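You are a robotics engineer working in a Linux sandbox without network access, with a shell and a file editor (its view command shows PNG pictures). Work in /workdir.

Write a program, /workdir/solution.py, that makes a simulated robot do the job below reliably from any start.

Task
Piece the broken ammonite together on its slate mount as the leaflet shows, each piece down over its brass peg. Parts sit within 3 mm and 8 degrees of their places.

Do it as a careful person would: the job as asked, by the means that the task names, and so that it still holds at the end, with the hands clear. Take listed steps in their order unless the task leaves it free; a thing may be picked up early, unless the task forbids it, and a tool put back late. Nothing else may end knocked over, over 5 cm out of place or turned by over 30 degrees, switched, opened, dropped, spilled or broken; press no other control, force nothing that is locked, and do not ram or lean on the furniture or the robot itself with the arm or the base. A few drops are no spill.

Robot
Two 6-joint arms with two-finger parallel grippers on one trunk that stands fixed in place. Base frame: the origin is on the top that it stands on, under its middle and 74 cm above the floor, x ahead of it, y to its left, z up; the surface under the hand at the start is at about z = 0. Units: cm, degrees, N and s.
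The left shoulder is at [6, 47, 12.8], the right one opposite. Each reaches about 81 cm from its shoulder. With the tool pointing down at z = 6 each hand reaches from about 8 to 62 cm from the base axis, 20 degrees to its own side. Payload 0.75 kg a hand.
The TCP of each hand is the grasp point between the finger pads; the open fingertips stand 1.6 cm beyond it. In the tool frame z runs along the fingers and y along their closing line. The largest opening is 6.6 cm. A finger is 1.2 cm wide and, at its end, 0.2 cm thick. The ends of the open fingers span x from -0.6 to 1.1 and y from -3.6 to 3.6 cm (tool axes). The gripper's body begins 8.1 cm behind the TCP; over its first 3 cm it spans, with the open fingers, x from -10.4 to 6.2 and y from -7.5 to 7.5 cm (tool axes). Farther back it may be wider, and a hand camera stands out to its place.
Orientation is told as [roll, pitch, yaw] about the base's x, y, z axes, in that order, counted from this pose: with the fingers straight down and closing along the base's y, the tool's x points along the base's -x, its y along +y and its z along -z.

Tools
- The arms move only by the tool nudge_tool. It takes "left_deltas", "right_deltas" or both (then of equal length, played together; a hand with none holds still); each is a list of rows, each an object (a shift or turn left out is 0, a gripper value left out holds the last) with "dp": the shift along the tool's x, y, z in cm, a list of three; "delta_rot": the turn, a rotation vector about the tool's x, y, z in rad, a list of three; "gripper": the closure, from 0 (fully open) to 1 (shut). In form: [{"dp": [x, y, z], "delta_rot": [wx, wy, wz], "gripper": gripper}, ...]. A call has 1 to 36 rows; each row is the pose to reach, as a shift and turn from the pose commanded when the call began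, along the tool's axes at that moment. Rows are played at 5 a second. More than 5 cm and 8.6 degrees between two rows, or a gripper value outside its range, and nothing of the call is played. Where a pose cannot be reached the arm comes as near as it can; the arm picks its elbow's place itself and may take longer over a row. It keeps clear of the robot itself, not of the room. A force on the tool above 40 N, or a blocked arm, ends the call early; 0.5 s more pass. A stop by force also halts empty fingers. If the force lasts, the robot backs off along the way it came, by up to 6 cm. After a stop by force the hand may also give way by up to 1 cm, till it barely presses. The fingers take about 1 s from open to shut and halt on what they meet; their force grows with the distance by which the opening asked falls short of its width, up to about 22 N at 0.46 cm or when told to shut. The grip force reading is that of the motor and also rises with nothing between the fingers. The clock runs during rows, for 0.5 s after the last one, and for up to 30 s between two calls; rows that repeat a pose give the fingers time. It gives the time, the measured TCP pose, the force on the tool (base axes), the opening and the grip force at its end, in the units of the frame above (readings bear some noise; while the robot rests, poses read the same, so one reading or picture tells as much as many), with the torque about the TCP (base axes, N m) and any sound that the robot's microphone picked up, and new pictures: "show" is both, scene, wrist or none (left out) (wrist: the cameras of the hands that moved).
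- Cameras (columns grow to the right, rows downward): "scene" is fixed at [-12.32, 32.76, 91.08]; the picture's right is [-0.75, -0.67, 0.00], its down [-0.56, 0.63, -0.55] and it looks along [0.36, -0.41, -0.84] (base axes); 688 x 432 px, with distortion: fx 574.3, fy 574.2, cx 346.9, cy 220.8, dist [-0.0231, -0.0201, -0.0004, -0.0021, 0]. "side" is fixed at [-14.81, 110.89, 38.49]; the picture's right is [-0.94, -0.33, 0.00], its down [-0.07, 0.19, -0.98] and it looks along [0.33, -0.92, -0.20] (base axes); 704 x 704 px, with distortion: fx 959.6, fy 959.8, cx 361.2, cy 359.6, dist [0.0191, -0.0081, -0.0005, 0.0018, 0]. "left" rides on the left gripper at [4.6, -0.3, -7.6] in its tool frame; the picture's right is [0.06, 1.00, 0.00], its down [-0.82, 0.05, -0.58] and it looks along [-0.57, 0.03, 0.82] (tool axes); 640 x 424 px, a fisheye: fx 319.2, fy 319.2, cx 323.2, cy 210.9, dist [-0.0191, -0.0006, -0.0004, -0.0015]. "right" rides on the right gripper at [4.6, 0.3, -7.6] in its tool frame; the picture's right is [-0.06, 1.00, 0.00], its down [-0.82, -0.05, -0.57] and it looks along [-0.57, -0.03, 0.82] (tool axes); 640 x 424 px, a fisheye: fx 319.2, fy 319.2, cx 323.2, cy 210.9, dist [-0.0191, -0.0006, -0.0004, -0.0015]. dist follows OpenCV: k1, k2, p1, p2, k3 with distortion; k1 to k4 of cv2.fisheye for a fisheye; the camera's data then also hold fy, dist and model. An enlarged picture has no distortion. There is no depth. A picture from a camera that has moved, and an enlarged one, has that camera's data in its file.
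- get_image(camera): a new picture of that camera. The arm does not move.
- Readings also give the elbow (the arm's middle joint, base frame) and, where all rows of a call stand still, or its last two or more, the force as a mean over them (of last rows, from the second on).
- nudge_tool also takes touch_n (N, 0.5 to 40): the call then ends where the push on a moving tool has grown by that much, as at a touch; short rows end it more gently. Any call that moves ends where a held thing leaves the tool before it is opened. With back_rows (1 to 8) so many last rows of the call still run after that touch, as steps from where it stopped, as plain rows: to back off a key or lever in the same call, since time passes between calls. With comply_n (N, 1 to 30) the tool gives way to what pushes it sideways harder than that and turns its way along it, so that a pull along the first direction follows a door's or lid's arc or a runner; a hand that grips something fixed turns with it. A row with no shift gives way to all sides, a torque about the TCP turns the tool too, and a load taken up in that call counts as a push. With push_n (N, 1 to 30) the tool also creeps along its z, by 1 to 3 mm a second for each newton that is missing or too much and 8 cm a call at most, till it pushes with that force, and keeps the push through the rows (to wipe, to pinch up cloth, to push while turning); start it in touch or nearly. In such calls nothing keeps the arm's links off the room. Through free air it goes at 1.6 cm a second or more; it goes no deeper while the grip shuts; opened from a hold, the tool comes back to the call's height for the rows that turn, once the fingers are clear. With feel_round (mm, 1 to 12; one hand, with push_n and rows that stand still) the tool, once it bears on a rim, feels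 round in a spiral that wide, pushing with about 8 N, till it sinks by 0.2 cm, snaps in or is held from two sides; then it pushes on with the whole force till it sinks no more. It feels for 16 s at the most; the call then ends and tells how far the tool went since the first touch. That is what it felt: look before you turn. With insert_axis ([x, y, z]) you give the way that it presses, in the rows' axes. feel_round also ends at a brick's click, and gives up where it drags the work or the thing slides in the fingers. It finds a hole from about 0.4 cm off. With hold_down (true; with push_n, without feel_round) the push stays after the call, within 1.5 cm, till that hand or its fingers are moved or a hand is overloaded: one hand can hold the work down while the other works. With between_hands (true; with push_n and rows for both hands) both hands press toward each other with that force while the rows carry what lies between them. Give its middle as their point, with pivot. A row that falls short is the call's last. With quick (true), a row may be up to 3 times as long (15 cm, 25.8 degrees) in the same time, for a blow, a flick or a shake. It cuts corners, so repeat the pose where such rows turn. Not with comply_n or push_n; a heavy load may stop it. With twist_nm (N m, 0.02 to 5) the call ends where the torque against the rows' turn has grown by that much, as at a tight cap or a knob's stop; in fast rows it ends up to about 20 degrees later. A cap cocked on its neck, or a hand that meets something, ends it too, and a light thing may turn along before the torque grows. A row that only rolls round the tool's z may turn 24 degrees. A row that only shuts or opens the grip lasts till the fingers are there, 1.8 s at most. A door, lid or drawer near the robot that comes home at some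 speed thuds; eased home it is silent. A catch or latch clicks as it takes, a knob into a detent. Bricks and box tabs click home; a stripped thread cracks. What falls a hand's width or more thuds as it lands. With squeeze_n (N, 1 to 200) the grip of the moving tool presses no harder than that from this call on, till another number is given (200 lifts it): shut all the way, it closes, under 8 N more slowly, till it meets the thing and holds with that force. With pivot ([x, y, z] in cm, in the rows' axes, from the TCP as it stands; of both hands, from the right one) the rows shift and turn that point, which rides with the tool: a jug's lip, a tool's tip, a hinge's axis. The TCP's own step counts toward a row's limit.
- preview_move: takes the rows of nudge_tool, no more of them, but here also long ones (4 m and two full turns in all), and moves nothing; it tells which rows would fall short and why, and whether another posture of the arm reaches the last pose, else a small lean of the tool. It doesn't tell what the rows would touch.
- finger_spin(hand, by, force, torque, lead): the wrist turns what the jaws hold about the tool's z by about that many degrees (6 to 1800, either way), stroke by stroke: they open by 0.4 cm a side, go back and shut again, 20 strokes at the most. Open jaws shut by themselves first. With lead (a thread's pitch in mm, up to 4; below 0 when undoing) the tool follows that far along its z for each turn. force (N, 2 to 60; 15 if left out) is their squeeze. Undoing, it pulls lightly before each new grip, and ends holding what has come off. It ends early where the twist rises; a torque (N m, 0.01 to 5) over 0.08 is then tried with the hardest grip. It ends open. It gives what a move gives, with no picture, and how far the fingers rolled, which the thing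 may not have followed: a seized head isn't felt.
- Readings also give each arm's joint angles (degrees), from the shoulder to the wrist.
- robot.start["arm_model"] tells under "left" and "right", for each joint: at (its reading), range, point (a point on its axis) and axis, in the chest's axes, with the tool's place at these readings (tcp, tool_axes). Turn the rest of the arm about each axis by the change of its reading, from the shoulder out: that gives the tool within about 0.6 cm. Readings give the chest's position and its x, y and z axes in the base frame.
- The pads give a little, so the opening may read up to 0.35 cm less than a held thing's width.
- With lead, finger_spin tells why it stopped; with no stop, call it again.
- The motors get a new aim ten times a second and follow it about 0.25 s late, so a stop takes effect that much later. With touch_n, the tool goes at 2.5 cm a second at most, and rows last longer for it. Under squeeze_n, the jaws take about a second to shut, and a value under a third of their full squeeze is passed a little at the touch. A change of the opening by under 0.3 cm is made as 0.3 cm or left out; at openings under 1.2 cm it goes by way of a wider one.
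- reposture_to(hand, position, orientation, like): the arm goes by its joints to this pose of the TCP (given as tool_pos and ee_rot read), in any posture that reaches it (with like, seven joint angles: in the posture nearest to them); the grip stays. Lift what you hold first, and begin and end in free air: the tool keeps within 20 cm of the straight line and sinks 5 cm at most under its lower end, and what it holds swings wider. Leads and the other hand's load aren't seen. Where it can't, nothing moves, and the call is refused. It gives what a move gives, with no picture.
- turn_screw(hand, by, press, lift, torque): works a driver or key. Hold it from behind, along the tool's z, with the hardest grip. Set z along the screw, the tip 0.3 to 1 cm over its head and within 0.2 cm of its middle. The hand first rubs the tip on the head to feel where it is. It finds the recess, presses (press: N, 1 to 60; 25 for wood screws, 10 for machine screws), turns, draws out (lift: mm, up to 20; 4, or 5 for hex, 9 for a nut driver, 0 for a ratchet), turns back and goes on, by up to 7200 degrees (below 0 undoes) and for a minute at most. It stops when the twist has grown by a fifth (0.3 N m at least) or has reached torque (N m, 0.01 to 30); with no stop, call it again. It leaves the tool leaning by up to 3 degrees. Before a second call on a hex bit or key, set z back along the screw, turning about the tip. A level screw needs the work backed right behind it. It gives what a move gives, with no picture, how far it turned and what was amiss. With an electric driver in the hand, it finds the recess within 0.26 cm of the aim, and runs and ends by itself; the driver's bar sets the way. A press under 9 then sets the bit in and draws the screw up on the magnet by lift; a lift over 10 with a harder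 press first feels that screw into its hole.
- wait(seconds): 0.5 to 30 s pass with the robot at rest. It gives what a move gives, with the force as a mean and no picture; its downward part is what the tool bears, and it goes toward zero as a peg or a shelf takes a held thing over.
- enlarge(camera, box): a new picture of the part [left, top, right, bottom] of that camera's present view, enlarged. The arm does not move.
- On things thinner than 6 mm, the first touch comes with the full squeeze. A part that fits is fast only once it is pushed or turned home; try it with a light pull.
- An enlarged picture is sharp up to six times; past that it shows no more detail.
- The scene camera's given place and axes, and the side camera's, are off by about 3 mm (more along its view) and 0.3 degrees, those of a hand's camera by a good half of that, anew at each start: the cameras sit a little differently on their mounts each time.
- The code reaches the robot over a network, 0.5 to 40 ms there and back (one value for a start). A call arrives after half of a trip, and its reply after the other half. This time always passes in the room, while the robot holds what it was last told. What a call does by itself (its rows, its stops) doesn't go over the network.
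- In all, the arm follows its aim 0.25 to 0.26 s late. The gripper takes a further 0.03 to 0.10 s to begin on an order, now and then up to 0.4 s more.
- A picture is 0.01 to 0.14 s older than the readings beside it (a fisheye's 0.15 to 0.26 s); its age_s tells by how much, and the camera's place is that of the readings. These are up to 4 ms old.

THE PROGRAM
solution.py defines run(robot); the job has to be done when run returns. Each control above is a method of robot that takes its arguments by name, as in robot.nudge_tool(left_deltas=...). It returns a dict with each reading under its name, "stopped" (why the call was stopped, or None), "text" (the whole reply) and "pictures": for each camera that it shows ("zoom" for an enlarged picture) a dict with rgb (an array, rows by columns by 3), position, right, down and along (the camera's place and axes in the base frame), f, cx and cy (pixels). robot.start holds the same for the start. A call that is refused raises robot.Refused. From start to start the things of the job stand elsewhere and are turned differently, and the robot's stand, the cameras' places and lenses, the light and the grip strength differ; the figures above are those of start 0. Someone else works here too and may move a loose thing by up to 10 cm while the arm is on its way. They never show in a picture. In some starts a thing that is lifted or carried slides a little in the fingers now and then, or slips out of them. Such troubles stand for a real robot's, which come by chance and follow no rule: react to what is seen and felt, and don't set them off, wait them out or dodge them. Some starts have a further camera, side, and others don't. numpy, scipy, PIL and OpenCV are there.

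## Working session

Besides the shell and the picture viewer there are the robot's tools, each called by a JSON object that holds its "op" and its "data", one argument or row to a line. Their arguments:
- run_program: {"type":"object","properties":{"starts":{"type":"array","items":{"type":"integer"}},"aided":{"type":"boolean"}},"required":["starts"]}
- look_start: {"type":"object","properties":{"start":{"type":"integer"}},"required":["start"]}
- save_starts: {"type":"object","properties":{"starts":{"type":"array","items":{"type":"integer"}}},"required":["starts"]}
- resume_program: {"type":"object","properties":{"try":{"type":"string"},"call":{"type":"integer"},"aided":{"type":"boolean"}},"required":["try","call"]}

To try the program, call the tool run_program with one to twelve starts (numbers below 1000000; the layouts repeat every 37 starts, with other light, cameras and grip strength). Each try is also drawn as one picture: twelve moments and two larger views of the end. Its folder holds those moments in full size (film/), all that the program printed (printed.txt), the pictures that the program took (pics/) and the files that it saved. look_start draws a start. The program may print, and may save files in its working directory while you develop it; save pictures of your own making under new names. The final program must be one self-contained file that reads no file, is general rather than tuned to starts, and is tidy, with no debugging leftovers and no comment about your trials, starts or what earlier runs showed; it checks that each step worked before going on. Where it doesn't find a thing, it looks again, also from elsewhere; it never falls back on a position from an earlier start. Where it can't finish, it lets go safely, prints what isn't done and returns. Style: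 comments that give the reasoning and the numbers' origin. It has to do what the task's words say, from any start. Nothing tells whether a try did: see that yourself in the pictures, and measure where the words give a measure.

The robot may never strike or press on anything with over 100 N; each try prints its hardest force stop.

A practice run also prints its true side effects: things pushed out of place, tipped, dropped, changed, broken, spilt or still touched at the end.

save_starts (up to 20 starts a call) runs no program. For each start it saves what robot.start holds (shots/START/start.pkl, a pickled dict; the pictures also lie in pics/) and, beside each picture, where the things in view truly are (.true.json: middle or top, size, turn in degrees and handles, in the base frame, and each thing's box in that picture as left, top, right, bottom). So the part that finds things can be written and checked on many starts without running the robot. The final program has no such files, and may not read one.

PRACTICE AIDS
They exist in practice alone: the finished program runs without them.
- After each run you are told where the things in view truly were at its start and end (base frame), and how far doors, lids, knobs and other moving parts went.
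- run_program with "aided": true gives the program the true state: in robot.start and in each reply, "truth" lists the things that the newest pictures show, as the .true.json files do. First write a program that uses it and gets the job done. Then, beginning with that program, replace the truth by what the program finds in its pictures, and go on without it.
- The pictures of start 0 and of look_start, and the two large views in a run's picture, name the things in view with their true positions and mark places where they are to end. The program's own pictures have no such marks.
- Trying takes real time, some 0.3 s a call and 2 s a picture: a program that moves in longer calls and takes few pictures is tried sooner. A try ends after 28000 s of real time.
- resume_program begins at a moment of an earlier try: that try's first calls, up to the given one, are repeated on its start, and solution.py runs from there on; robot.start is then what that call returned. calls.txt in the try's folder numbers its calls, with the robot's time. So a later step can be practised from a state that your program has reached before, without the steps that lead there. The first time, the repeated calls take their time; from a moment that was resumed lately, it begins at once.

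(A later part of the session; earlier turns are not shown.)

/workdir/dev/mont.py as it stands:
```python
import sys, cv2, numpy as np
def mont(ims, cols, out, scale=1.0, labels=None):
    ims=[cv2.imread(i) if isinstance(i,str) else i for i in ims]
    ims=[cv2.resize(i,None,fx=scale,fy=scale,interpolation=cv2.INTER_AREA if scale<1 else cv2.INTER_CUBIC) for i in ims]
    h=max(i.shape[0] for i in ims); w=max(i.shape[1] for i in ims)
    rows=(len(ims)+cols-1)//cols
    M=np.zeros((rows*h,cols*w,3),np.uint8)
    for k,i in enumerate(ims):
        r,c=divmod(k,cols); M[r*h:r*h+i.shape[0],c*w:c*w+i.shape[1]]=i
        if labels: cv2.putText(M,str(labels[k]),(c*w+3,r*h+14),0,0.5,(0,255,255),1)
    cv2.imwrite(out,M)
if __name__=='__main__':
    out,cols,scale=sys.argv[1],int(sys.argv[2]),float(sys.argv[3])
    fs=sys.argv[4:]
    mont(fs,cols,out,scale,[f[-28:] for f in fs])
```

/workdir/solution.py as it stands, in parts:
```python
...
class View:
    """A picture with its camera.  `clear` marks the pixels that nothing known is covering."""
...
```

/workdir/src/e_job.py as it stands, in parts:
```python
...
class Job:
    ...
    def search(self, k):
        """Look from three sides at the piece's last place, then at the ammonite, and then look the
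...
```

{"op": "run_program", "data": {
  "starts": [1024,1025,1026,1027,1028,1029,1030,1031,1032,1033,1034,1035]
}}

```text
start 1024: the program ran to its end; ended at 675 s after 326 calls; force stops 0; side effects: none; picture: runs/034_start1024/film.png
truly, at the start (base frame, cm): slate mount middle [32.5, -11.0, 1.8], turned -90.0 degrees; ammonite piece middle [30.5, -36.1, 2.8], turned -173.0 degrees; ammonite piece middle [39.3, 21.0, 2.7], turned 10.0 degrees; ammonite piece middle [26.1, 12.4, 2.5], turned -110.0 degrees; ammonite piece middle [22.0, -28.6, 2.4], turned 175.0 degrees; ammonite piece middle [41.1, -32.3, 2.2], turned -79.0 degrees; ammonite piece middle [42.3, 11.3, 2.1], turned 80.0 degrees; ammonite piece middle [25.8, -44.7, 2.0], turned -30.0 degrees; ammonite piece middle [26.7, 22.7, 1.9], turned 160.0 degrees; ammonite piece middle [34.6, 6.4, 1.8], turned 61.0 degrees; fossil board middle [33.5, 16.5, 0.4], turned -90.0 degrees; ammonite leaflet middle [59.4, -2.1, 13.3], turned -94.0 degrees; fossil board middle [33.5, -38.5, 0.4], turned -90.0 degrees
truly, at the end (base frame, cm): slate mount middle [32.5, -11.0, 1.8], turned -90.0 degrees; ammonite piece middle [26.8, -15.4, 3.6], turned 129.0 degrees; ammonite piece middle [25.7, -7.7, 3.5], turned 76.0 degrees; ammonite piece middle [30.6, -2.6, 3.3], turned 24.0 degrees; ammonite piece middle [36.9, -3.3, 3.2], turned -27.0 degrees; ammonite piece middle [39.9, -8.1, 3.0], turned -80.0 degrees; ammonite piece middle [38.1, -12.9, 2.9], turned -132.0 degrees; ammonite piece middle [33.7, -14.3, 2.8], turned 177.0 degrees; ammonite piece middle [30.3, -12.0, 2.7], turned 124.0 degrees; ammonite piece middle [30.0, -8.2, 2.6], turned 72.0 degrees; fossil board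 middle [33.5, -38.5, 0.4], turned -90.0 degrees; duster middle [29.7, -64.6, 2.3], its own corners [[35.3, -63.7, 0.1], [30.1, -73.4, 0.8], [25.6, -73.2, 0.1], [31.3, -53.8, 0.9]], 19% lying open; fossil board middle [33.5, 16.5, 0.4], turned -90.0 degrees
All nine pieces sit on their pegs.

start 1025: the program ran to its end; ended at 665 s after 331 calls; force stops 0; side effects: none; picture: runs/034_start1025/film.png
truly, at the start (base frame, cm): slate mount middle [32.5, -6.0, 1.8], turned -90.0 degrees; ammonite piece middle [35.9, -38.8, 2.8], turned 84.0 degrees; ammonite piece middle [38.8, 26.2, 2.7], turned 133.0 degrees; ammonite piece middle [26.1, 17.4, 2.5], turned -110.0 degrees; ammonite piece middle [14.6, -27.9, 1.6], turned -135.0 degrees; ammonite piece middle [40.4, -24.8, 2.2], turned 40.0 degrees; ammonite piece middle [43.3, 11.6, 2.1], turned 173.0 degrees; ammonite piece middle [25.8, -39.7, 2.0], turned -30.0 degrees; ammonite piece middle [26.7, 27.7, 1.9], turned 160.0 degrees; ammonite piece middle [35.4, 12.4, 1.8], turned -109.0 degrees; fossil board middle [33.5, 21.5, 0.4], turned -90.0 degrees; ammonite leaflet middle [59.3, -6.9, 13.3], turned -89.0 degrees; fossil board middle [33.5, -33.5, 0.4], turned -90.0 degrees
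truly, at the end (base frame, cm): slate mount middle [32.5, -6.0, 1.8], turned -90.0 degrees; ammonite piece middle [26.8, -10.4, 3.6], turned 127.0 degrees; ammonite piece middle [25.6, -2.6, 3.5], turned 77.0 degrees; ammonite piece middle [30.6, 2.4, 3.3], turned 25.0 degrees; ammonite piece middle [36.9, 1.8, 3.2], turned -28.0 degrees; ammonite piece middle [39.9, -3.1, 3.0], turned -80.0 degrees; ammonite piece middle [38.1, -8.0, 2.9], turned -131.0 degrees; ammonite piece middle [33.7, -9.4, 2.8], turned 176.0 degrees; ammonite piece middle [30.4, -7.0, 2.7], turned 125.0 degrees; ammonite piece middle [30.0, -3.2, 2.6], turned 74.0 degrees; duster middle [29.7, -59.6, 2.3], its own corners [[35.3, -58.7, 0.1], [30.1, -68.4, 0.8], [25.6, -68.2, 0.1], [31.3, -48.8, 0.9]], 19% lying open; fossil board middle [33.5, -33.5, 0.4], turned -90.0 degrees; fossil board middle [33.5, 21.5, 0.4], turned -90.0 degrees
All nine pieces sit on their pegs.

start 1026: the program ran to its end; ended at 719 s after 347 calls; force stops 0; side effects: none; picture: runs/034_start1026/film.png
truly, at the start (base frame, cm): slate mount middle [30.8, -6.1, 1.8], turned -87.0 degrees; ammonite piece middle [42.6, -36.5, 2.8], turned -169.0 degrees; ammonite piece middle [40.1, 23.8, 2.7], turned 174.0 degrees; ammonite piece middle [26.1, 17.4, 2.5], turned -110.0 degrees; ammonite piece middle [25.7, -29.5, 2.4], turned 140.0 degrees; ammonite piece middle [39.3, -27.5, 2.2], turned -157.0 degrees; ammonite piece middle [42.3, 16.3, 2.1], turned 80.0 degrees; ammonite piece middle [15.5, -26.4, 1.2], turned 47.0 degrees; ammonite piece middle [26.7, 27.7, 1.9], turned 160.0 degrees; ammonite piece middle [34.5, 16.6, 1.8], turned -75.0 degrees; fossil board middle [33.5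, 21.5, 0.4], turned -90.0 degrees; ammonite leaflet middle [61.2, -5.8, 13.3], turned -93.0 degrees; fossil board middle [34.6, -33.7, 0.4], turned -87.0 degrees
truly, at the end (base frame, cm): slate mount middle [30.8, -6.1, 1.8], turned -87.0 degrees; ammonite piece middle [25.2, -10.9, 3.6], turned 131.0 degrees; ammonite piece middle [23.8, -3.2, 3.5], turned 79.0 degrees; ammonite piece middle [28.4, 2.1, 3.3], turned 27.0 degrees; ammonite piece middle [34.8, 1.8, 3.2], turned -28.0 degrees; ammonite piece middle [38.1, -2.9, 3.0], turned -77.0 degrees; ammonite piece middle [36.5, -7.8, 2.9], turned -128.0 degrees; ammonite piece middle [32.2, -9.4, 2.8], turned 179.0 degrees; ammonite piece middle [28.6, -7.3, 2.7], turned 127.0 degrees; ammonite piece middle [28.2, -3.6, 2.6], turned 76.0 degrees; duster middle [29.7, -59.6, 2.3], its own corners [[35.3, -58.7, 0.1], [30.1, -68.4, 0.8], [25.6, -68.2, 0.1], [31.3, -48.8, 0.9]], 19% lying open; fossil board middle [34.6, -33.7, 0.4], turned -87.0 degrees; fossil board middle [33.5, 21.5, 0.4], turned -90.0 degrees
piece 3: it is not in the fingers
All nine pieces sit on their pegs.

start 1027: the program ran to its end; ended at 691 s after 344 calls; force stops 0; side effects: none; picture: runs/034_start1027/film.png
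truly, at the start (base frame, cm): slate mount middle [26.3, -5.4, 1.8], turned -89.0 degrees; ammonite piece middle [40.9, -39.6, 2.8], turned -110.0 degrees; ammonite piece middle [38.5, 27.4, 2.7], turned 15.0 degrees; ammonite piece middle [26.1, 17.7, 2.5], turned -105.0 degrees; ammonite piece middle [22.2, -26.7, 2.4], turned -98.0 degrees; ammonite piece middle [38.2, -25.4, 2.2], turned -89.0 degrees; ammonite piece middle [40.9, 19.8, 2.1], turned -159.0 degrees; ammonite piece middle [25.9, -35.5, 2.0], turned 168.0 degrees; ammonite piece middle [27.3, 28.3, 1.9], turned 157.0 degrees; ammonite piece middle [34.5, 17.6, 1.8], turned -70.0 degrees; ammonite leaflet middle [61.0, -5.3, 13.3], turned -85.0 degrees; fossil board middle [33.1, 22.5, 0.4], turned -85.0 degrees; fossil board middle [33.5, -33.5, 0.4], turned -90.0 degrees
truly, at the end (base frame, cm): slate mount middle [26.3, -5.4, 1.8], turned -89.0 degrees; ammonite piece middle [20.6, -9.8, 3.6], turned 129.0 degrees; ammonite piece middle [19.5, -2.1, 3.5], turned 78.0 degrees; ammonite piece middle [24.3, 3.1, 3.3], turned 25.0 degrees; ammonite piece middle [30.6, 2.5, 3.2], turned -27.0 degrees; ammonite piece middle [33.7, -2.4, 3.0], turned -79.0 degrees; ammonite piece middle [32.0, -7.3, 2.9], turned -131.0 degrees; ammonite piece middle [27.5, -8.7, 2.8], turned 178.0 degrees; ammonite piece middle [24.1, -6.4, 2.7], turned 123.0 degrees; ammonite piece middle [23.8, -2.6, 2.6], turned 73.0 degrees; duster middle [29.7, -59.6, 2.3], its own corners [[35.3, -58.7, 0.1], [30.0, -68.4, 0.8], [25.6, -68.2, 0.1], [31.3, -48.8, 0.9]], 19% lying open; fossil board middle [33.5, -33.5, 0.4], turned -90.0 degrees; fossil board middle [33.1, 22.5, 0.4], turned -85.0 degrees
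All nine pieces sit on their pegs.

start 1028: the program ran to its end; ended at 655 s after 321 calls; force stops 0; side effects: none; picture: runs/034_start1028/film.png
truly, at the start (base frame, cm): slate mount middle [32.6, -5.9, 1.8], turned -96.0 degrees; ammonite piece middle [40.8, -40.0, 2.8], turned 12.0 degrees; ammonite piece middle [42.1, 28.2, 2.7], turned 9.0 degrees; ammonite piece middle [26.1, 17.4, 2.5], turned -110.0 degrees; ammonite piece middle [14.5, -25.9, 1.6], turned 89.0 degrees; ammonite piece middle [42.0, -30.1, 2.2], turned -163.0 degrees; ammonite piece middle [43.2, 12.7, 2.1], turned -14.0 degrees; ammonite piece middle [24.2, -25.4, 2.0], turned 121.0 degrees; ammonite piece middle [26.3, 28.5, 1.9], turned -170.0 degrees; ammonite piece middle [33.0, 25.4, 1.8], turned -14.0 degrees; fossil board middle [33.5, 21.5, 0.4], turned -90.0 degrees; ammonite leaflet middle [60.6, -9.9, 13.3], turned -90.0 degrees; fossil board middle [33.5, -33.5, 0.4], turned -90.0 degrees
truly, at the end (base frame, cm): slate mount middle [32.6, -5.9, 1.8], turned -96.0 degrees; ammonite piece middle [26.4, -9.8, 3.6], turned 122.0 degrees; ammonite piece middle [26.2, -1.9, 3.5], turned 71.0 degrees; ammonite piece middle [31.6, 2.6, 3.3], turned 18.0 degrees; ammonite piece middle [37.8, 1.3, 3.2], turned -33.0 degrees; ammonite piece middle [40.3, -3.9, 3.0], turned -85.0 degrees; ammonite piece middle [38.0, -8.4, 2.9], turned -138.0 degrees; ammonite piece middle [33.5, -9.4, 2.8], turned 170.0 degrees; ammonite piece middle [30.3, -6.7, 2.7], turned 118.0 degrees; ammonite piece middle [30.5, -2.9, 2.6], turned 67.0 degrees; duster middle [29.7, -59.6, 2.3], its own corners [[35.3, -58.7, 0.1], [30.0, -68.4, 0.8], [25.6, -68.2, 0.1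], [31.3, -48.8, 0.9]], 19% lying open; fossil board middle [33.5, -33.5, 0.4], turned -90.0 degrees; fossil board middle [33.5, 21.5, 0.4], turned -90.0 degrees
All nine pieces sit on their pegs.

start 1029: the program ran to its end; ended at 787 s after 384 calls; force stops 0; side effects: none; picture: runs/034_start1029/film.png
truly, at the start (base frame, cm): slate mount middle [34.5, -4.9, 1.8], turned -91.0 degrees; ammonite piece middle [37.2, -34.9, 2.8], turned 115.0 degrees; ammonite piece middle [40.5, 28.4, 2.7], turned -98.0 degrees; ammonite piece middle [26.2, 16.9, 2.5], turned -144.0 degrees; ammonite piece middle [16.0, -24.2, 1.6], turned 115.0 degrees; ammonite piece middle [41.8, -23.2, 2.2], turned 177.0 degrees; ammonite piece middle [42.2, 18.1, 2.1], turned 83.0 degrees; ammonite piece middle [25.6, -31.5, 2.0], turned -60.0 degrees; ammonite piece middle [26.0, 28.7, 1.9], turned 163.0 degrees; ammonite piece middle [35.1, 16.1, 1.8], turned 164.0 degrees; ammonite leaflet middle [60.9, 0.1, 13.3], turned -90.0 degrees; fossil board middle [33.1, 22.9, 0.4], turned -87.0 degrees; fossil board middle [33.0, -33.2, 0.4], turned -92.0 degrees
truly, at the end (base frame, cm): slate mount middle [34.5, -4.9, 1.8], turned -91.0 degrees; ammonite piece middle [28.7, -9.2, 3.6], turned 128.0 degrees; ammonite piece middle [27.7, -1.5, 3.5], turned 76.0 degrees; ammonite piece middle [32.6, 3.5, 3.3], turned 24.0 degrees; ammonite piece middle [39.0, 2.8, 3.2], turned -28.0 degrees; ammonite piece middle [41.9, -2.0, 3.0], turned -80.0 degrees; ammonite piece middle [40.0, -6.9, 2.9], turned -132.0 degrees; ammonite piece middle [35.6, -8.2, 2.8], turned 177.0 degrees; ammonite piece middle [32.3, -5.8, 2.7], turned 125.0 degrees; ammonite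 piece middle [32.0, -2.1, 2.6], turned 73.0 degrees; duster middle [29.7, -59.6, 2.3], its own corners [[35.3, -58.7, 0.1], [30.1, -68.4, 0.8], [25.6, -68.2, 0.1], [31.3, -48.8, 0.9]], 19% lying open; fossil board middle [33.0, -33.2, 0.4], turned -92.0 degrees; fossil board middle [33.1, 22.9, 0.4], turned -87.0 degrees
piece 6: the right arm stopped: stopped in row 5 (right hand): the held thing left the tool; the commanded pose is now the measured one
All nine pieces sit on their pegs.

start 1030: the program ran to its end; ended at 772 s after 357 calls; force stops 0; side effects: none; picture: runs/034_start1030/film.png
truly, at the start (base frame, cm): slate mount middle [33.7, -6.6, 1.8], turned -89.0 degrees; ammonite piece middle [40.4, -41.1, 2.8], turned -68.0 degrees; ammonite piece middle [45.3, 27.4, 2.7], turned 41.0 degrees; ammonite piece middle [26.4, 14.2, 2.5], turned 30.0 degrees; ammonite piece middle [25.0, -26.5, 2.4], turned 42.0 degrees; ammonite piece middle [45.6, -27.6, 2.2], turned 112.0 degrees; ammonite piece middle [27.5, 24.1, 2.1], turned 98.0 degrees; ammonite piece middle [25.7, -39.7, 2.0], turned -30.0 degrees; ammonite piece middle [35.8, 26.8, 1.9], turned 93.0 degrees; ammonite piece middle [34.5, 17.6, 1.8], turned -76.0 degrees; ammonite leaflet middle [61.4, -8.5, 13.3], turned -93.0 degrees; fossil board middle [33.7, 22.6, 0.4], turned -91.0 degrees; fossil board middle [33.5, -33.5, 0.4], turned -90.0 degrees
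truly, at the end (base frame, cm): slate mount middle [33.7, -6.6, 1.8], turned -89.0 degrees; ammonite piece middle [28.0, -11.2, 3.6], turned 130.0 degrees; ammonite piece middle [26.8, -3.4, 3.5], turned 78.0 degrees; ammonite piece middle [31.6, 1.8, 3.3], turned 26.0 degrees; ammonite piece middle [37.9, 1.2, 3.2], turned -26.0 degrees; ammonite piece middle [41.0, -3.7, 3.0], turned -77.0 degrees; ammonite piece middle [39.3, -8.6, 2.9], turned -130.0 degrees; ammonite piece middle [35.0, -9.9, 2.8], turned 178.0 degrees; ammonite piece middle [31.5, -7.7, 2.7], turned 125.0 degrees; ammonite piece middle [31.2, -3.9, 2.6], turned 73.0 degrees; duster middle [29.7, -59.6, 2.3], its own corners [[35.3, -58.7, 0.1], [30.0, -68.4, 0.8], [25.6, -68.2, 0.1], [31.3, -48.8, 0.9]], 19% lying open; fossil board middle [33.5, -33.5, 0.4], turned -90.0 degrees; fossil board middle [33.7, 22.6, 0.4], turned -91.0 degrees
All nine pieces sit on their pegs.

start 1031: the program ran to its end; ended at 207 s after 78 calls; force stops 0; side effects: none; picture: runs/034_start1031/film.png
truly, at the start (base frame, cm): slate mount middle [31.6, -6.2, 1.8], turned -91.0 degrees; ammonite piece middle [40.4, -39.3, 2.8], turned 165.0 degrees; ammonite piece middle [44.2, 27.9, 2.7], turned 172.0 degrees; ammonite piece middle [28.6, 21.2, 2.5], turned -82.0 degrees; ammonite piece middle [18.2, -26.5, 2.0], turned -177.0 degrees; ammonite piece middle [34.7, -25.6, 2.2], turned 12.0 degrees; ammonite piece middle [40.2, 12.7, 2.1], turned -175.0 degrees; ammonite piece middle [25.4, -38.5, 2.0], turned -28.0 degrees; ammonite piece middle [40.6, 18.6, 1.9], turned 164.0 degrees; ammonite piece middle [31.6, 11.7, 1.8], turned -31.0 degrees; fossil board middle [32.3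, 21.8, 0.4], turned -97.0 degrees; ammonite leaflet middle [60.5, -10.0, 13.3], turned -86.0 degrees; fossil board middle [33.5, -33.5, 0.4], turned -90.0 degrees
truly, at the end (base frame, cm): slate mount middle [31.6, -6.2, 1.8], turned -91.0 degrees; ammonite piece middle [40.4, -39.3, 2.8], turned 165.0 degrees; ammonite piece middle [44.2, 27.9, 2.7], turned 172.0 degrees; ammonite piece middle [28.6, 21.2, 2.5], turned -82.0 degrees; ammonite piece middle [18.2, -26.5, 2.0], turned -177.0 degrees; ammonite piece middle [34.7, -25.6, 2.2], turned 12.0 degrees; ammonite piece middle [40.2, 12.7, 2.1], turned -175.0 degrees; ammonite piece middle [25.4, -38.5, 2.0], turned -28.0 degrees; ammonite piece middle [40.6, 18.6, 1.9], turned 164.0 degrees; ammonite piece middle [31.6, 11.7, 1.8], turned -31.0 degrees; duster middle [29.7, -59.6, 2.3], its own corners [[35.3, -58.7, 0.1], [30.0, -68.4, 0.8], [25.6, -68.2, 0.1], [31.3, -48.8, 0.9]], 19% lying open; fossil board middle [33.5, -33.5, 0.4], turned -90.0 degrees; fossil board middle [32.3, 21.8, 0.4], turned -97.0 degrees
calibration: the views of the mount do not agree
calibration: the views of the mount do not agree
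calibration: the views of the mount do not agree
calibration: the views of the mount do not agree
Not done: these pieces are not seated (1 is the smallest): 1, 2, 3, 4, 5, 6, 7, 8, 9.

start 1032: the program ran to its end; ended at 672 s after 325 calls; force stops 0; side effects: none; picture: runs/034_start1032/film.png
truly, at the start (base frame, cm): slate mount middle [32.5, 4.0, 1.8], turned -90.0 degrees; ammonite piece middle [41.0, -29.8, 2.8], turned -95.0 degrees; ammonite piece middle [39.4, 38.9, 2.7], turned 152.0 degrees; ammonite piece middle [26.1, 27.4, 2.5], turned -110.0 degrees; ammonite piece middle [19.1, -17.7, 1.9], turned -89.0 degrees; ammonite piece middle [43.9, -16.3, 2.2], turned -100.0 degrees; ammonite piece middle [44.7, 26.0, 2.1], turned 15.0 degrees; ammonite piece middle [26.0, -24.6, 2.0], turned 84.0 degrees; ammonite piece middle [26.7, 37.7, 1.9], turned 160.0 degrees; ammonite piece middle [33.9, 22.2, 1.8], turned 128.0 degrees; duster middle [29.7, -49.6, 2.3], its own corners [[35.3, -48.7, 0.1], [30.0, -58.4, 0.8], [25.6, -58.2, 0.1], [31.3, -38.8, 0.9]], 19% lying open; fossil board middle [33.6, -24.7, 0.4], turned -90.0 degrees; fossil board middle [33.5, 31.5, 0.4], turned -90.0 degrees
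truly, at the end (base frame, cm): slate mount middle [32.5, 4.0, 1.8], turned -90.0 degrees; ammonite piece middle [26.7, -0.5, 3.6], turned 128.0 degrees; ammonite piece middle [25.7, 7.4, 3.5], turned 76.0 degrees; ammonite piece middle [30.6, 12.4, 3.3], turned 24.0 degrees; ammonite piece middle [36.9, 11.7, 3.2], turned -27.0 degrees; ammonite piece middle [39.9, 6.9, 3.0], turned -80.0 degrees; ammonite piece middle [38.1, 2.0, 2.9], turned -131.0 degrees; ammonite piece middle [33.7, 0.6, 2.8], turned 176.0 degrees; ammonite piece middle [30.3, 3.0, 2.7], turned 124.0 degrees; ammonite piece middle [30.0, 6.8, 2.6], turned 73.0 degrees; duster middle [29.7, -49.6, 2.3], its own corners [[35.3, -48.7, 0.1], [30.0, -58.4, 0.8], [25.6, -58.2, 0.1], [31.3, -38.8, 0.9]], 19% lying open; fossil board middle [33.5, 31.5, 0.4], turned -90.0 degrees; fossil board middle [33.6, -24.8, 0.4], turned -90.0 degrees
All nine pieces sit on their pegs.

start 1033: the program ran to its end; ended at 708 s after 358 calls; force stops 0; side effects: none; picture: runs/034_start1033/film.png
truly, at the start (base frame, cm): slate mount middle [28.4, -5.6, 1.8], turned -91.0 degrees; ammonite piece middle [36.1, -40.0, 2.8], turned 17.0 degrees; ammonite piece middle [39.3, 26.0, 2.7], turned 10.0 degrees; ammonite piece middle [26.1, 17.4, 2.5], turned -110.0 degrees; ammonite piece middle [13.8, -27.1, 1.6], turned -132.0 degrees; ammonite piece middle [37.2, -29.5, 2.2], turned 165.0 degrees; ammonite piece middle [42.9, 15.7, 2.1], turned -106.0 degrees; ammonite piece middle [25.8, -39.7, 2.0], turned -30.0 degrees; ammonite piece middle [26.7, 27.7, 1.9], turned 160.0 degrees; ammonite piece middle [34.5, 16.6, 1.8], turned -75.0 degrees; fossil board middle [33.5,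 21.5, 0.4], turned -90.0 degrees; ammonite leaflet middle [59.6, 5.8, 13.3], turned -90.0 degrees; fossil board middle [33.5, -33.5, 0.4], turned -90.0 degrees
truly, at the end (base frame, cm): slate mount middle [28.4, -5.6, 1.8], turned -91.0 degrees; ammonite piece middle [22.5, -9.9, 3.6], turned 127.0 degrees; ammonite piece middle [21.7, -2.0, 3.5], turned 75.0 degrees; ammonite piece middle [26.7, 2.9, 3.3], turned 23.0 degrees; ammonite piece middle [33.1, 2.1, 3.2], turned -29.0 degrees; ammonite piece middle [35.9, -2.9, 3.0], turned -80.0 degrees; ammonite piece middle [34.0, -7.7, 2.9], turned -133.0 degrees; ammonite piece middle [29.5, -9.0, 2.8], turned 175.0 degrees; ammonite piece middle [26.2, -6.5, 2.7], turned 123.0 degrees; ammonite piece middle [26.1, -2.7, 2.6], turned 71.0 degrees; duster middle [29.7, -59.6, 2.3], its own corners [[35.3, -58.7, 0.1], [30.1, -68.4, 0.8], [25.6, -68.2, 0.1], [31.3, -48.8, 0.9]], 19% lying open; fossil board middle [33.5, -33.5, 0.4], turned -90.0 degrees; fossil board middle [33.5, 21.5, 0.4], turned -90.0 degrees
All nine pieces sit on their pegs.

start 1034: the program ran to its end; ended at 979 s after 449 calls; force stops 0; side effects: none; picture: runs/034_start1034/film.png
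truly, at the start (base frame, cm): slate mount middle [33.1, 8.5, 1.8], turned -94.0 degrees; ammonite piece middle [36.9, -24.7, 2.8], turned -30.0 degrees; ammonite piece middle [45.8, 38.1, 2.7], turned 100.0 degrees; ammonite piece middle [27.1, 35.4, 2.5], turned -156.0 degrees; ammonite piece middle [26.3, -14.3, 2.4], turned 70.0 degrees; ammonite piece middle [43.8, -15.8, 2.2], turned 170.0 degrees; ammonite piece middle [43.2, 28.2, 2.1], turned -45.0 degrees; ammonite piece middle [25.7, -24.7, 2.0], turned -30.0 degrees; ammonite piece middle [28.9, 43.7, 1.9], turned -43.0 degrees; ammonite piece middle [36.3, 28.1, 1.8], turned -63.0 degrees; fossil board middle [33.5, -18.5, 0.4], turned -90.0 degrees; fossil board middle [33.5, 36.5, 0.4], turned -90.0 degrees; ammonite leaflet middle [61.8, 8.4, 13.3], turned -93.0 degrees
truly, at the end (base frame, cm): slate mount middle [33.1, 8.5, 1.8], turned -94.0 degrees; ammonite piece middle [27.0, 4.4, 3.6], turned 124.0 degrees; ammonite piece middle [26.5, 12.2, 3.5], turned 72.0 degrees; ammonite piece middle [31.8, 17.0, 3.3], turned 20.0 degrees; ammonite piece middle [38.0, 15.9, 3.2], turned -32.0 degrees; ammonite piece middle [40.7, 10.8, 3.0], turned -83.0 degrees; ammonite piece middle [38.6, 6.2, 2.9], turned -136.0 degrees; ammonite piece middle [34.0, 5.1, 2.8], turned 173.0 degrees; ammonite piece middle [30.8, 7.6, 2.7], turned 121.0 degrees; ammonite piece middle [30.8, 11.4, 2.6], turned 71.0 degrees; duster middle [29.7, -44.6, 2.3], its own corners [[35.3, -43.7, 0.1], [30.0, -53.4, 0.8], [25.6, -53.2, 0.1], [31.3, -33.8, 0.9]], 19% lying open; fossil board middle [33.5, 36.5, 0.4], turned -90.0 degrees; fossil board middle [33.5, -18.5, 0.4], turned -90.0 degrees
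piece 1: the left arm stopped: stopped in row 3 (left hand): the held thing left the tool; the commanded pose is now the measured one
piece 6: the left arm stopped: stopped in row 11 (left hand): the held thing left the tool; the commanded pose is now the measured one
piece 7: the left arm stopped: stopped in row 5 (left hand): the held thing left the tool; the commanded pose is now the measured one
All nine pieces sit on their pegs.

start 1035: the program ran to its end; ended at 670 s after 338 calls; force stops 0; side effects: none; picture: runs/034_start1035/film.png
truly, at the start (base frame, cm): slate mount middle [30.0, -5.7, 1.8], turned -89.0 degrees; ammonite piece middle [46.6, -40.6, 2.8], turned -7.0 degrees; ammonite piece middle [38.4, 25.2, 2.7], turned -172.0 degrees; ammonite piece middle [26.4, 15.1, 2.5], turned 5.0 degrees; ammonite piece middle [14.1, -23.3, 1.6], turned -177.0 degrees; ammonite piece middle [33.5, -26.8, 2.2], turned -54.0 degrees; ammonite piece middle [43.6, 17.0, 2.1], turned 170.0 degrees; ammonite piece middle [24.6, -26.3, 2.0], turned -73.0 degrees; ammonite piece middle [29.1, 22.8, 1.9], turned 118.0 degrees; ammonite piece middle [34.2, 14.5, 1.8], turned 115.0 degrees; fossil board middle [33.4, 21.5, 0.4], turned -91.0 degrees; ammonite leaflet middle [58.6, -3.5, 13.3], turned -90.0 degrees; fossil board middle [33.7, -35.1, 0.4], turned -88.0 degrees
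truly, at the end (base frame, cm): slate mount middle [30.0, -5.7, 1.8], turned -89.0 degrees; ammonite piece middle [24.3, -10.3, 3.6], turned 130.0 degrees; ammonite piece middle [23.1, -2.6, 3.5], turned 78.0 degrees; ammonite piece middle [27.9, 2.6, 3.3], turned 25.0 degrees; ammonite piece middle [34.2, 2.1, 3.2], turned -27.0 degrees; ammonite piece middle [37.3, -2.7, 3.0], turned -78.0 degrees; ammonite piece middle [35.6, -7.6, 2.9], turned -130.0 degrees; ammonite piece middle [31.2, -9.0, 2.8], turned -179.0 degrees; ammonite piece middle [27.8, -6.8, 2.7], turned 126.0 degrees; ammonite piece middle [27.5, -3.1, 2.6], turned 74.0 degrees; duster middle [29.7, -59.6, 2.3], its own corners [[35.3, -58.7, 0.1], [30.1, -68.4, 0.8], [25.6, -68.2, 0.1], [31.3, -48.8, 0.9]], 19% lying open; fossil board middle [33.7, -35.1, 0.4], turned -88.0 degrees; fossil board middle [33.4, 21.5, 0.4], turned -91.0 degrees
All nine pieces sit on their pegs.
```

```bash
cd /workdir; ls runs/034_start1031/pics | grep png | tr '\n' ' '; python dev/mont.py /tmp/m1031.png 4 0.55 $(ls runs/034_start1031/pics/0*_right.png | sed -n 2,9p)
```

```text
000_left.png 000_right.png 000_scene.png 000_side.png 005_right.png 007_right.png 010_right.png 012_right.png 015_right.png 018_right.png 021_right.png 024_right.png 026_right.png 029_right.png 032_right.png 037_right.png 040_right.png 043_right.png 046_right.png 048_right.png 051_right.png 054_right.png 059_right.png 061_right.png 064_right.png 066_right.png 069_right.png 071_right.png 074_right.png 076_right.png 079_right.png 084_right.png 086_right.png 089_right.png 091_right.png 094_right.png 096_right.png 099_right.png 
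```

View /tmp/m1031.png

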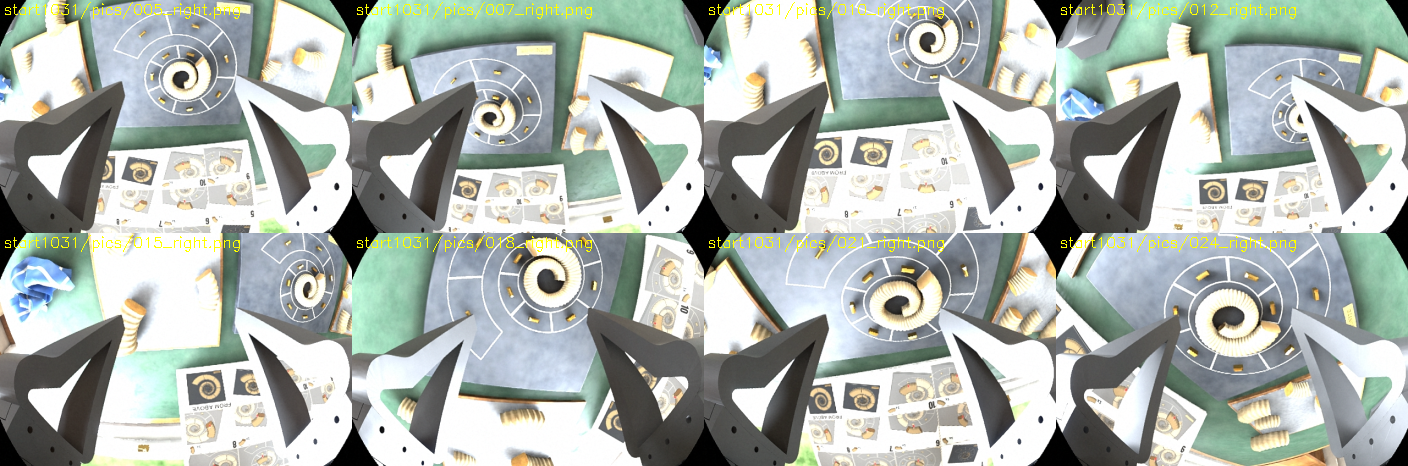

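```bash
cd /workdir && cat runs/034_start1031/pics/005_right.json | tr -d ' \n' | cut -c1-420; echo; cat > dev/t42.py <<'E'
import sys,json,cv2,numpy as np
sys.path.insert(0,'/workdir');sys.path.insert(0,'/workdir/dev')
import solution as S
from mont import mont
def load(f):
    j=json.load(open(f[:-4]+'.json'));j['rgb']=cv2.imread(f)[...,::-1];return S.View(j)
def warmim(v):
    w=np.clip(v.warm,-1,1);return np.dstack([127-127*w,127*(w>.6)+60,127+127*w]).astype(np.uint8)
if __name__=='__main__':
    ims=[]
    for f in sys.argv[2:]:
        v=load(f);r,g,b=cv2.split(cv2.GaussianBlur(v.rgb,(0,0),.8));br=(r+g+b)/3+10
        print(f,'cast15 %.3f'%np.percentile(((r-b)/br)[v.clear],15),'white',[float(np.percentile(c[v.clear],99.9).round()) for c in(r,g,b)],'burnt %.2f'%(b[v.clear]>.96*np.percentile(b[v.clear],99.9)).mean())
        ims+=[v.rgb[...,::-1].astype(np.uint8),warmim(v)]
    mont(ims,2,'/tmp/w.png',float(sys.argv[1]))
E
python dev/t42.py 1 runs/034_start1031/pics/0{05,15}_right.png; ls dev | tr '\n' ' '
```

```text
{"position":[22.09,-4.68,29.74],"right":[0.0557,0.9984,-0.0006],"down":[0.8155,-0.0452,0.5771],"along":[0.5762,-0.0326,-0.8167],"f":319.2,"cx":323.2,"cy":210.9,"fy":319.2,"dist":[-0.0191,-0.0006,-0.0004,-0.0015],"model":"fisheye","age_s":0.2}

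runs/034_start1031/pics/005_right.png cast15 -0.125 white [255.0, 255.0, 255.0] burnt 0.31
runs/034_start1031/pics/015_right.png cast15 -0.122 white [255.0, 255.0, 255.0] burnt 0.42
M2.npy base.py cam.py exp1.py exp2.py exp3.py exp4.py exp5.py exp6.py exp7.py exp8.py fitm.pkl fitm.py fitp.py fitp2.py hdr.py held.txt kin.py lib.py mkresume.py mont.py rec.py resume.py resume_base.py show.py solution_24of24.py solution_v8.py src_v1 src_v2 src_v3 src_v4 src_v5 src_v6 src_v7 sum.py t1.py t10.py t11.py t11b.py t12.py t13.py t14.py t15.py t16.py t17.py t18.pkl t18.py t19.py t2.py t20.py t21.py t22.py t23.py t24.py t25.py t26.py t27.py t28.py t29.py t3.py t30.py t31.py t4.py t40.py t41.py t42.py t5.py t6.py t7.py t8.py t9.py t9b.py t9c.py t9d.py t9e.py v 
```

View /tmp/w.png

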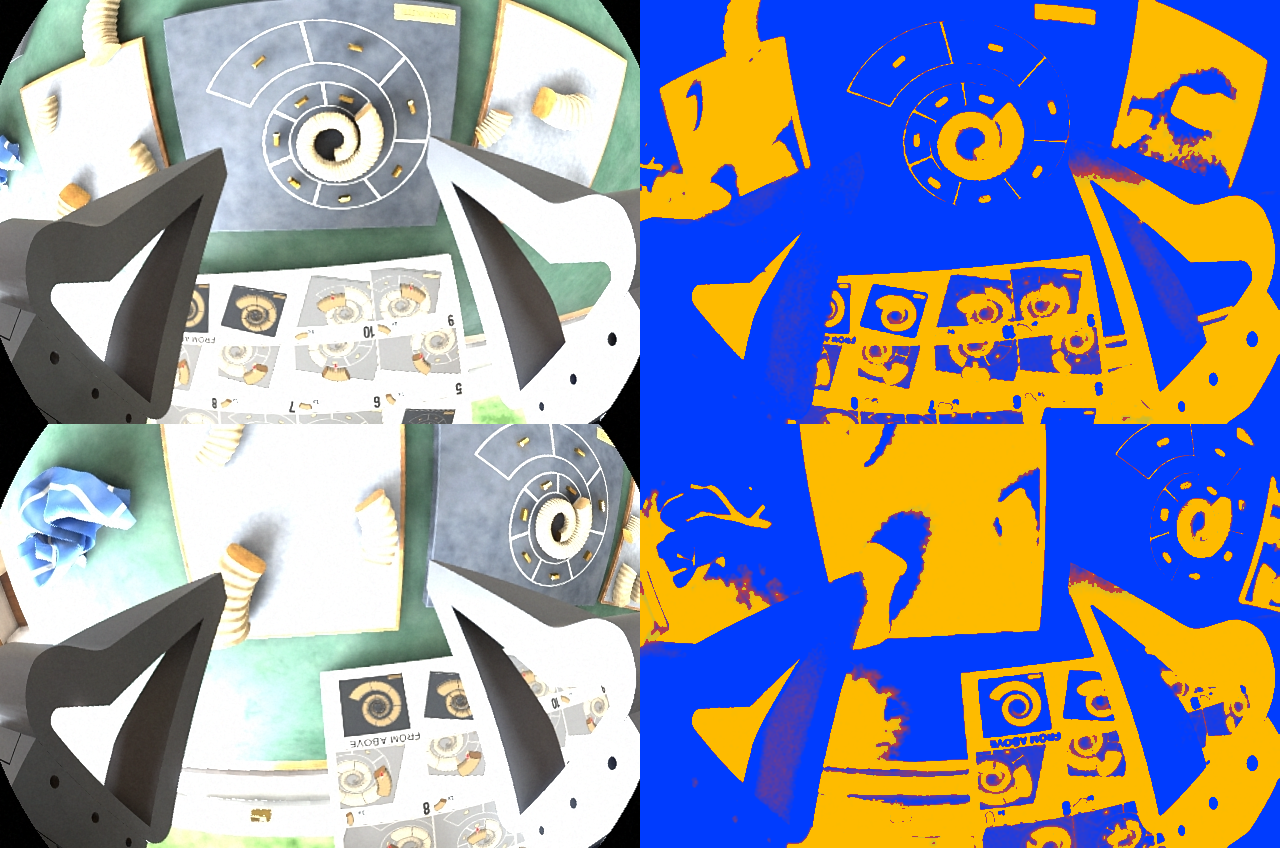

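```bash
cd /workdir; cat > dev/t43.py <<'E'
import glob,re,sys
from t42 import *
fs={}
for f in glob.glob('/workdir/shots/*/pics/000_[lr]*.png')+glob.glob('/workdir/runs/*/pics/000_[lr]*.png'):
    fs[int(re.search(r'(\d+)/pics',f)[1]) if re.search(r'(\d+)/pics',f) else -1,f.split('_')[-1][0]]=f
rows=[]
for (s,c),f in fs.items():
    im=cv2.GaussianBlur(cv2.imread(f).astype(np.float32),(0,0),.8)[4:-4,70:-70];b,g,r=cv2.split(im);br=im.mean(2)+10
    w=np.percentile(im.reshape(-1,3),99.9,axis=0)
    rows.append((s,c,round(float((im[:230]>.97*w).all(2).mean()),2),round(float(np.percentile((r-b)/br,15)),2),round(float(np.median(br)))))
print(len(rows),'burnt pct',np.percentile([r[2] for r in rows],[50,75,90,95,98,99,100]))
print('burnt',sorted(rows,key=lambda r:-r[2])[:int(sys.argv[1])])
print('dark',sorted(rows,key=lambda r:r[4])[:5]);c=sorted(rows,key=lambda r:r[3]);print('cast',c[:5],c[-5:])
E
cd dev && python t43.py 14
```

```text
370 burnt pct [0.   0.   0.   0.01 0.04 0.07 0.21]
burnt [(1031, 'r', 0.21, -0.11, 205), (157, 'r', 0.1, -0.02, 150), (1001, 'r', 0.08, -0.05, 138), (197, 'r', 0.07, 0.0, 172), (1015, 'r', 0.07, -0.01, 139), (1020, 'r', 0.05, -0.18, 111), (1018, 'r', 0.04, -0.13, 153), (156, 'r', 0.04, -0.03, 141), (119, 'r', 0.04, -0.0, 135), (113, 'r', 0.04, 0.09, 142), (202, 'r', 0.03, -0.1, 130), (5, 'r', 0.02, -0.1, 122), (1003, 'r', 0.02, -0.11, 162), (191, 'r', 0.02, 0.02, 144)]
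dark [(193, 'l', 0.0, -0.03, 64), (30, 'l', 0.0, 0.05, 67), (146, 'l', 0.0, -0.01, 74), (6, 'l', 0.0, 0.04, 79), (176, 'l', 0.0, 0.05, 79)]
cast [(33, 'l', 0.0, -0.31, 107), (103, 'r', 0.0, -0.23, 121), (1016, 'l', 0.0, -0.22, 102), (181, 'r', 0.0, -0.21, 113), (1025, 'l', 0.0, -0.2, 93)] [(113, 'r', 0.04, 0.09, 142), (184, 'l', 0.0, 0.09, 131), (159, 'r', 0.0, 0.1, 112), (1002, 'l', 0.0, 0.11, 95), (158, 'l', 0.0, 0.11, 121)]
```

{"op": "save_starts", "data": {
  "starts": [2000,2001,2002,2003,2004,2005,2006,2007,2008,2009,2010,2011,2012,2013,2014,2015,2016,2017,2018,2019]
}}

```text
shots/2000: start.pkl, pics/000_scene.true.json, pics/000_right.true.json, pics/000_left.true.json, pics/000_side.true.json
shots/2001: start.pkl, pics/000_scene.true.json, pics/000_right.true.json, pics/000_left.true.json, pics/000_side.true.json
shots/2002: start.pkl, pics/000_scene.true.json, pics/000_right.true.json, pics/000_left.true.json, pics/000_side.true.json
shots/2003: start.pkl, pics/000_scene.true.json, pics/000_right.true.json, pics/000_left.true.json, pics/000_side.true.json
shots/2004: start.pkl, pics/000_scene.true.json, pics/000_right.true.json, pics/000_left.true.json, pics/000_side.true.json
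shots/2005: start.pkl, pics/000_scene.true.json, pics/000_right.true.json, pics/000_left.true.json, pics/000_side.true.json
shots/2006: start.pkl, pics/000_scene.true.json, pics/000_right.true.json, pics/000_left.true.json, pics/000_side.true.json
shots/2007: start.pkl, pics/000_scene.true.json, pics/000_right.true.json, pics/000_left.true.json, pics/000_side.true.json
shots/2008: start.pkl, pics/000_scene.true.json, pics/000_right.true.json, pics/000_left.true.json, pics/000_side.true.json
shots/2009: start.pkl, pics/000_scene.true.json, pics/000_right.true.json, pics/000_left.true.json, pics/000_side.true.json
shots/2010: start.pkl, pics/000_scene.true.json, pics/000_right.true.json, pics/000_left.true.json, pics/000_side.true.json
shots/2011: start.pkl, pics/000_scene.true.json, pics/000_right.true.json, pics/000_left.true.json, pics/000_side.true.json
shots/2012: start.pkl, pics/000_scene.true.json, pics/000_right.true.json, pics/000_left.true.json, pics/000_side.true.json
shots/2013: start.pkl, pics/000_scene.true.json, pics/000_right.true.json, pics/000_left.true.json, pics/000_side.true.json
shots/2014: start.pkl, pics/000_scene.true.json, pics/000_right.true.json, pics/000_left.true.json, pics/000_side.true.json
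shots/2015: start.pkl, pics/000_scene.true.json, pics/000_right.true.json, pics/000_left.true.json, pics/000_side.true.json
shots/2016: start.pkl, pics/000_scene.true.json, pics/000_right.true.json, pics/000_left.true.json, pics/000_side.true.json
shots/2017: start.pkl, pics/000_scene.true.json, pics/000_right.true.json, pics/000_left.true.json, pics/000_side.true.json
shots/2018: start.pkl, pics/000_scene.true.json, pics/000_right.true.json, pics/000_left.true.json, pics/000_side.true.json
shots/2019: start.pkl, pics/000_scene.true.json, pics/000_right.true.json, pics/000_left.true.json, pics/000_side.true.json
```

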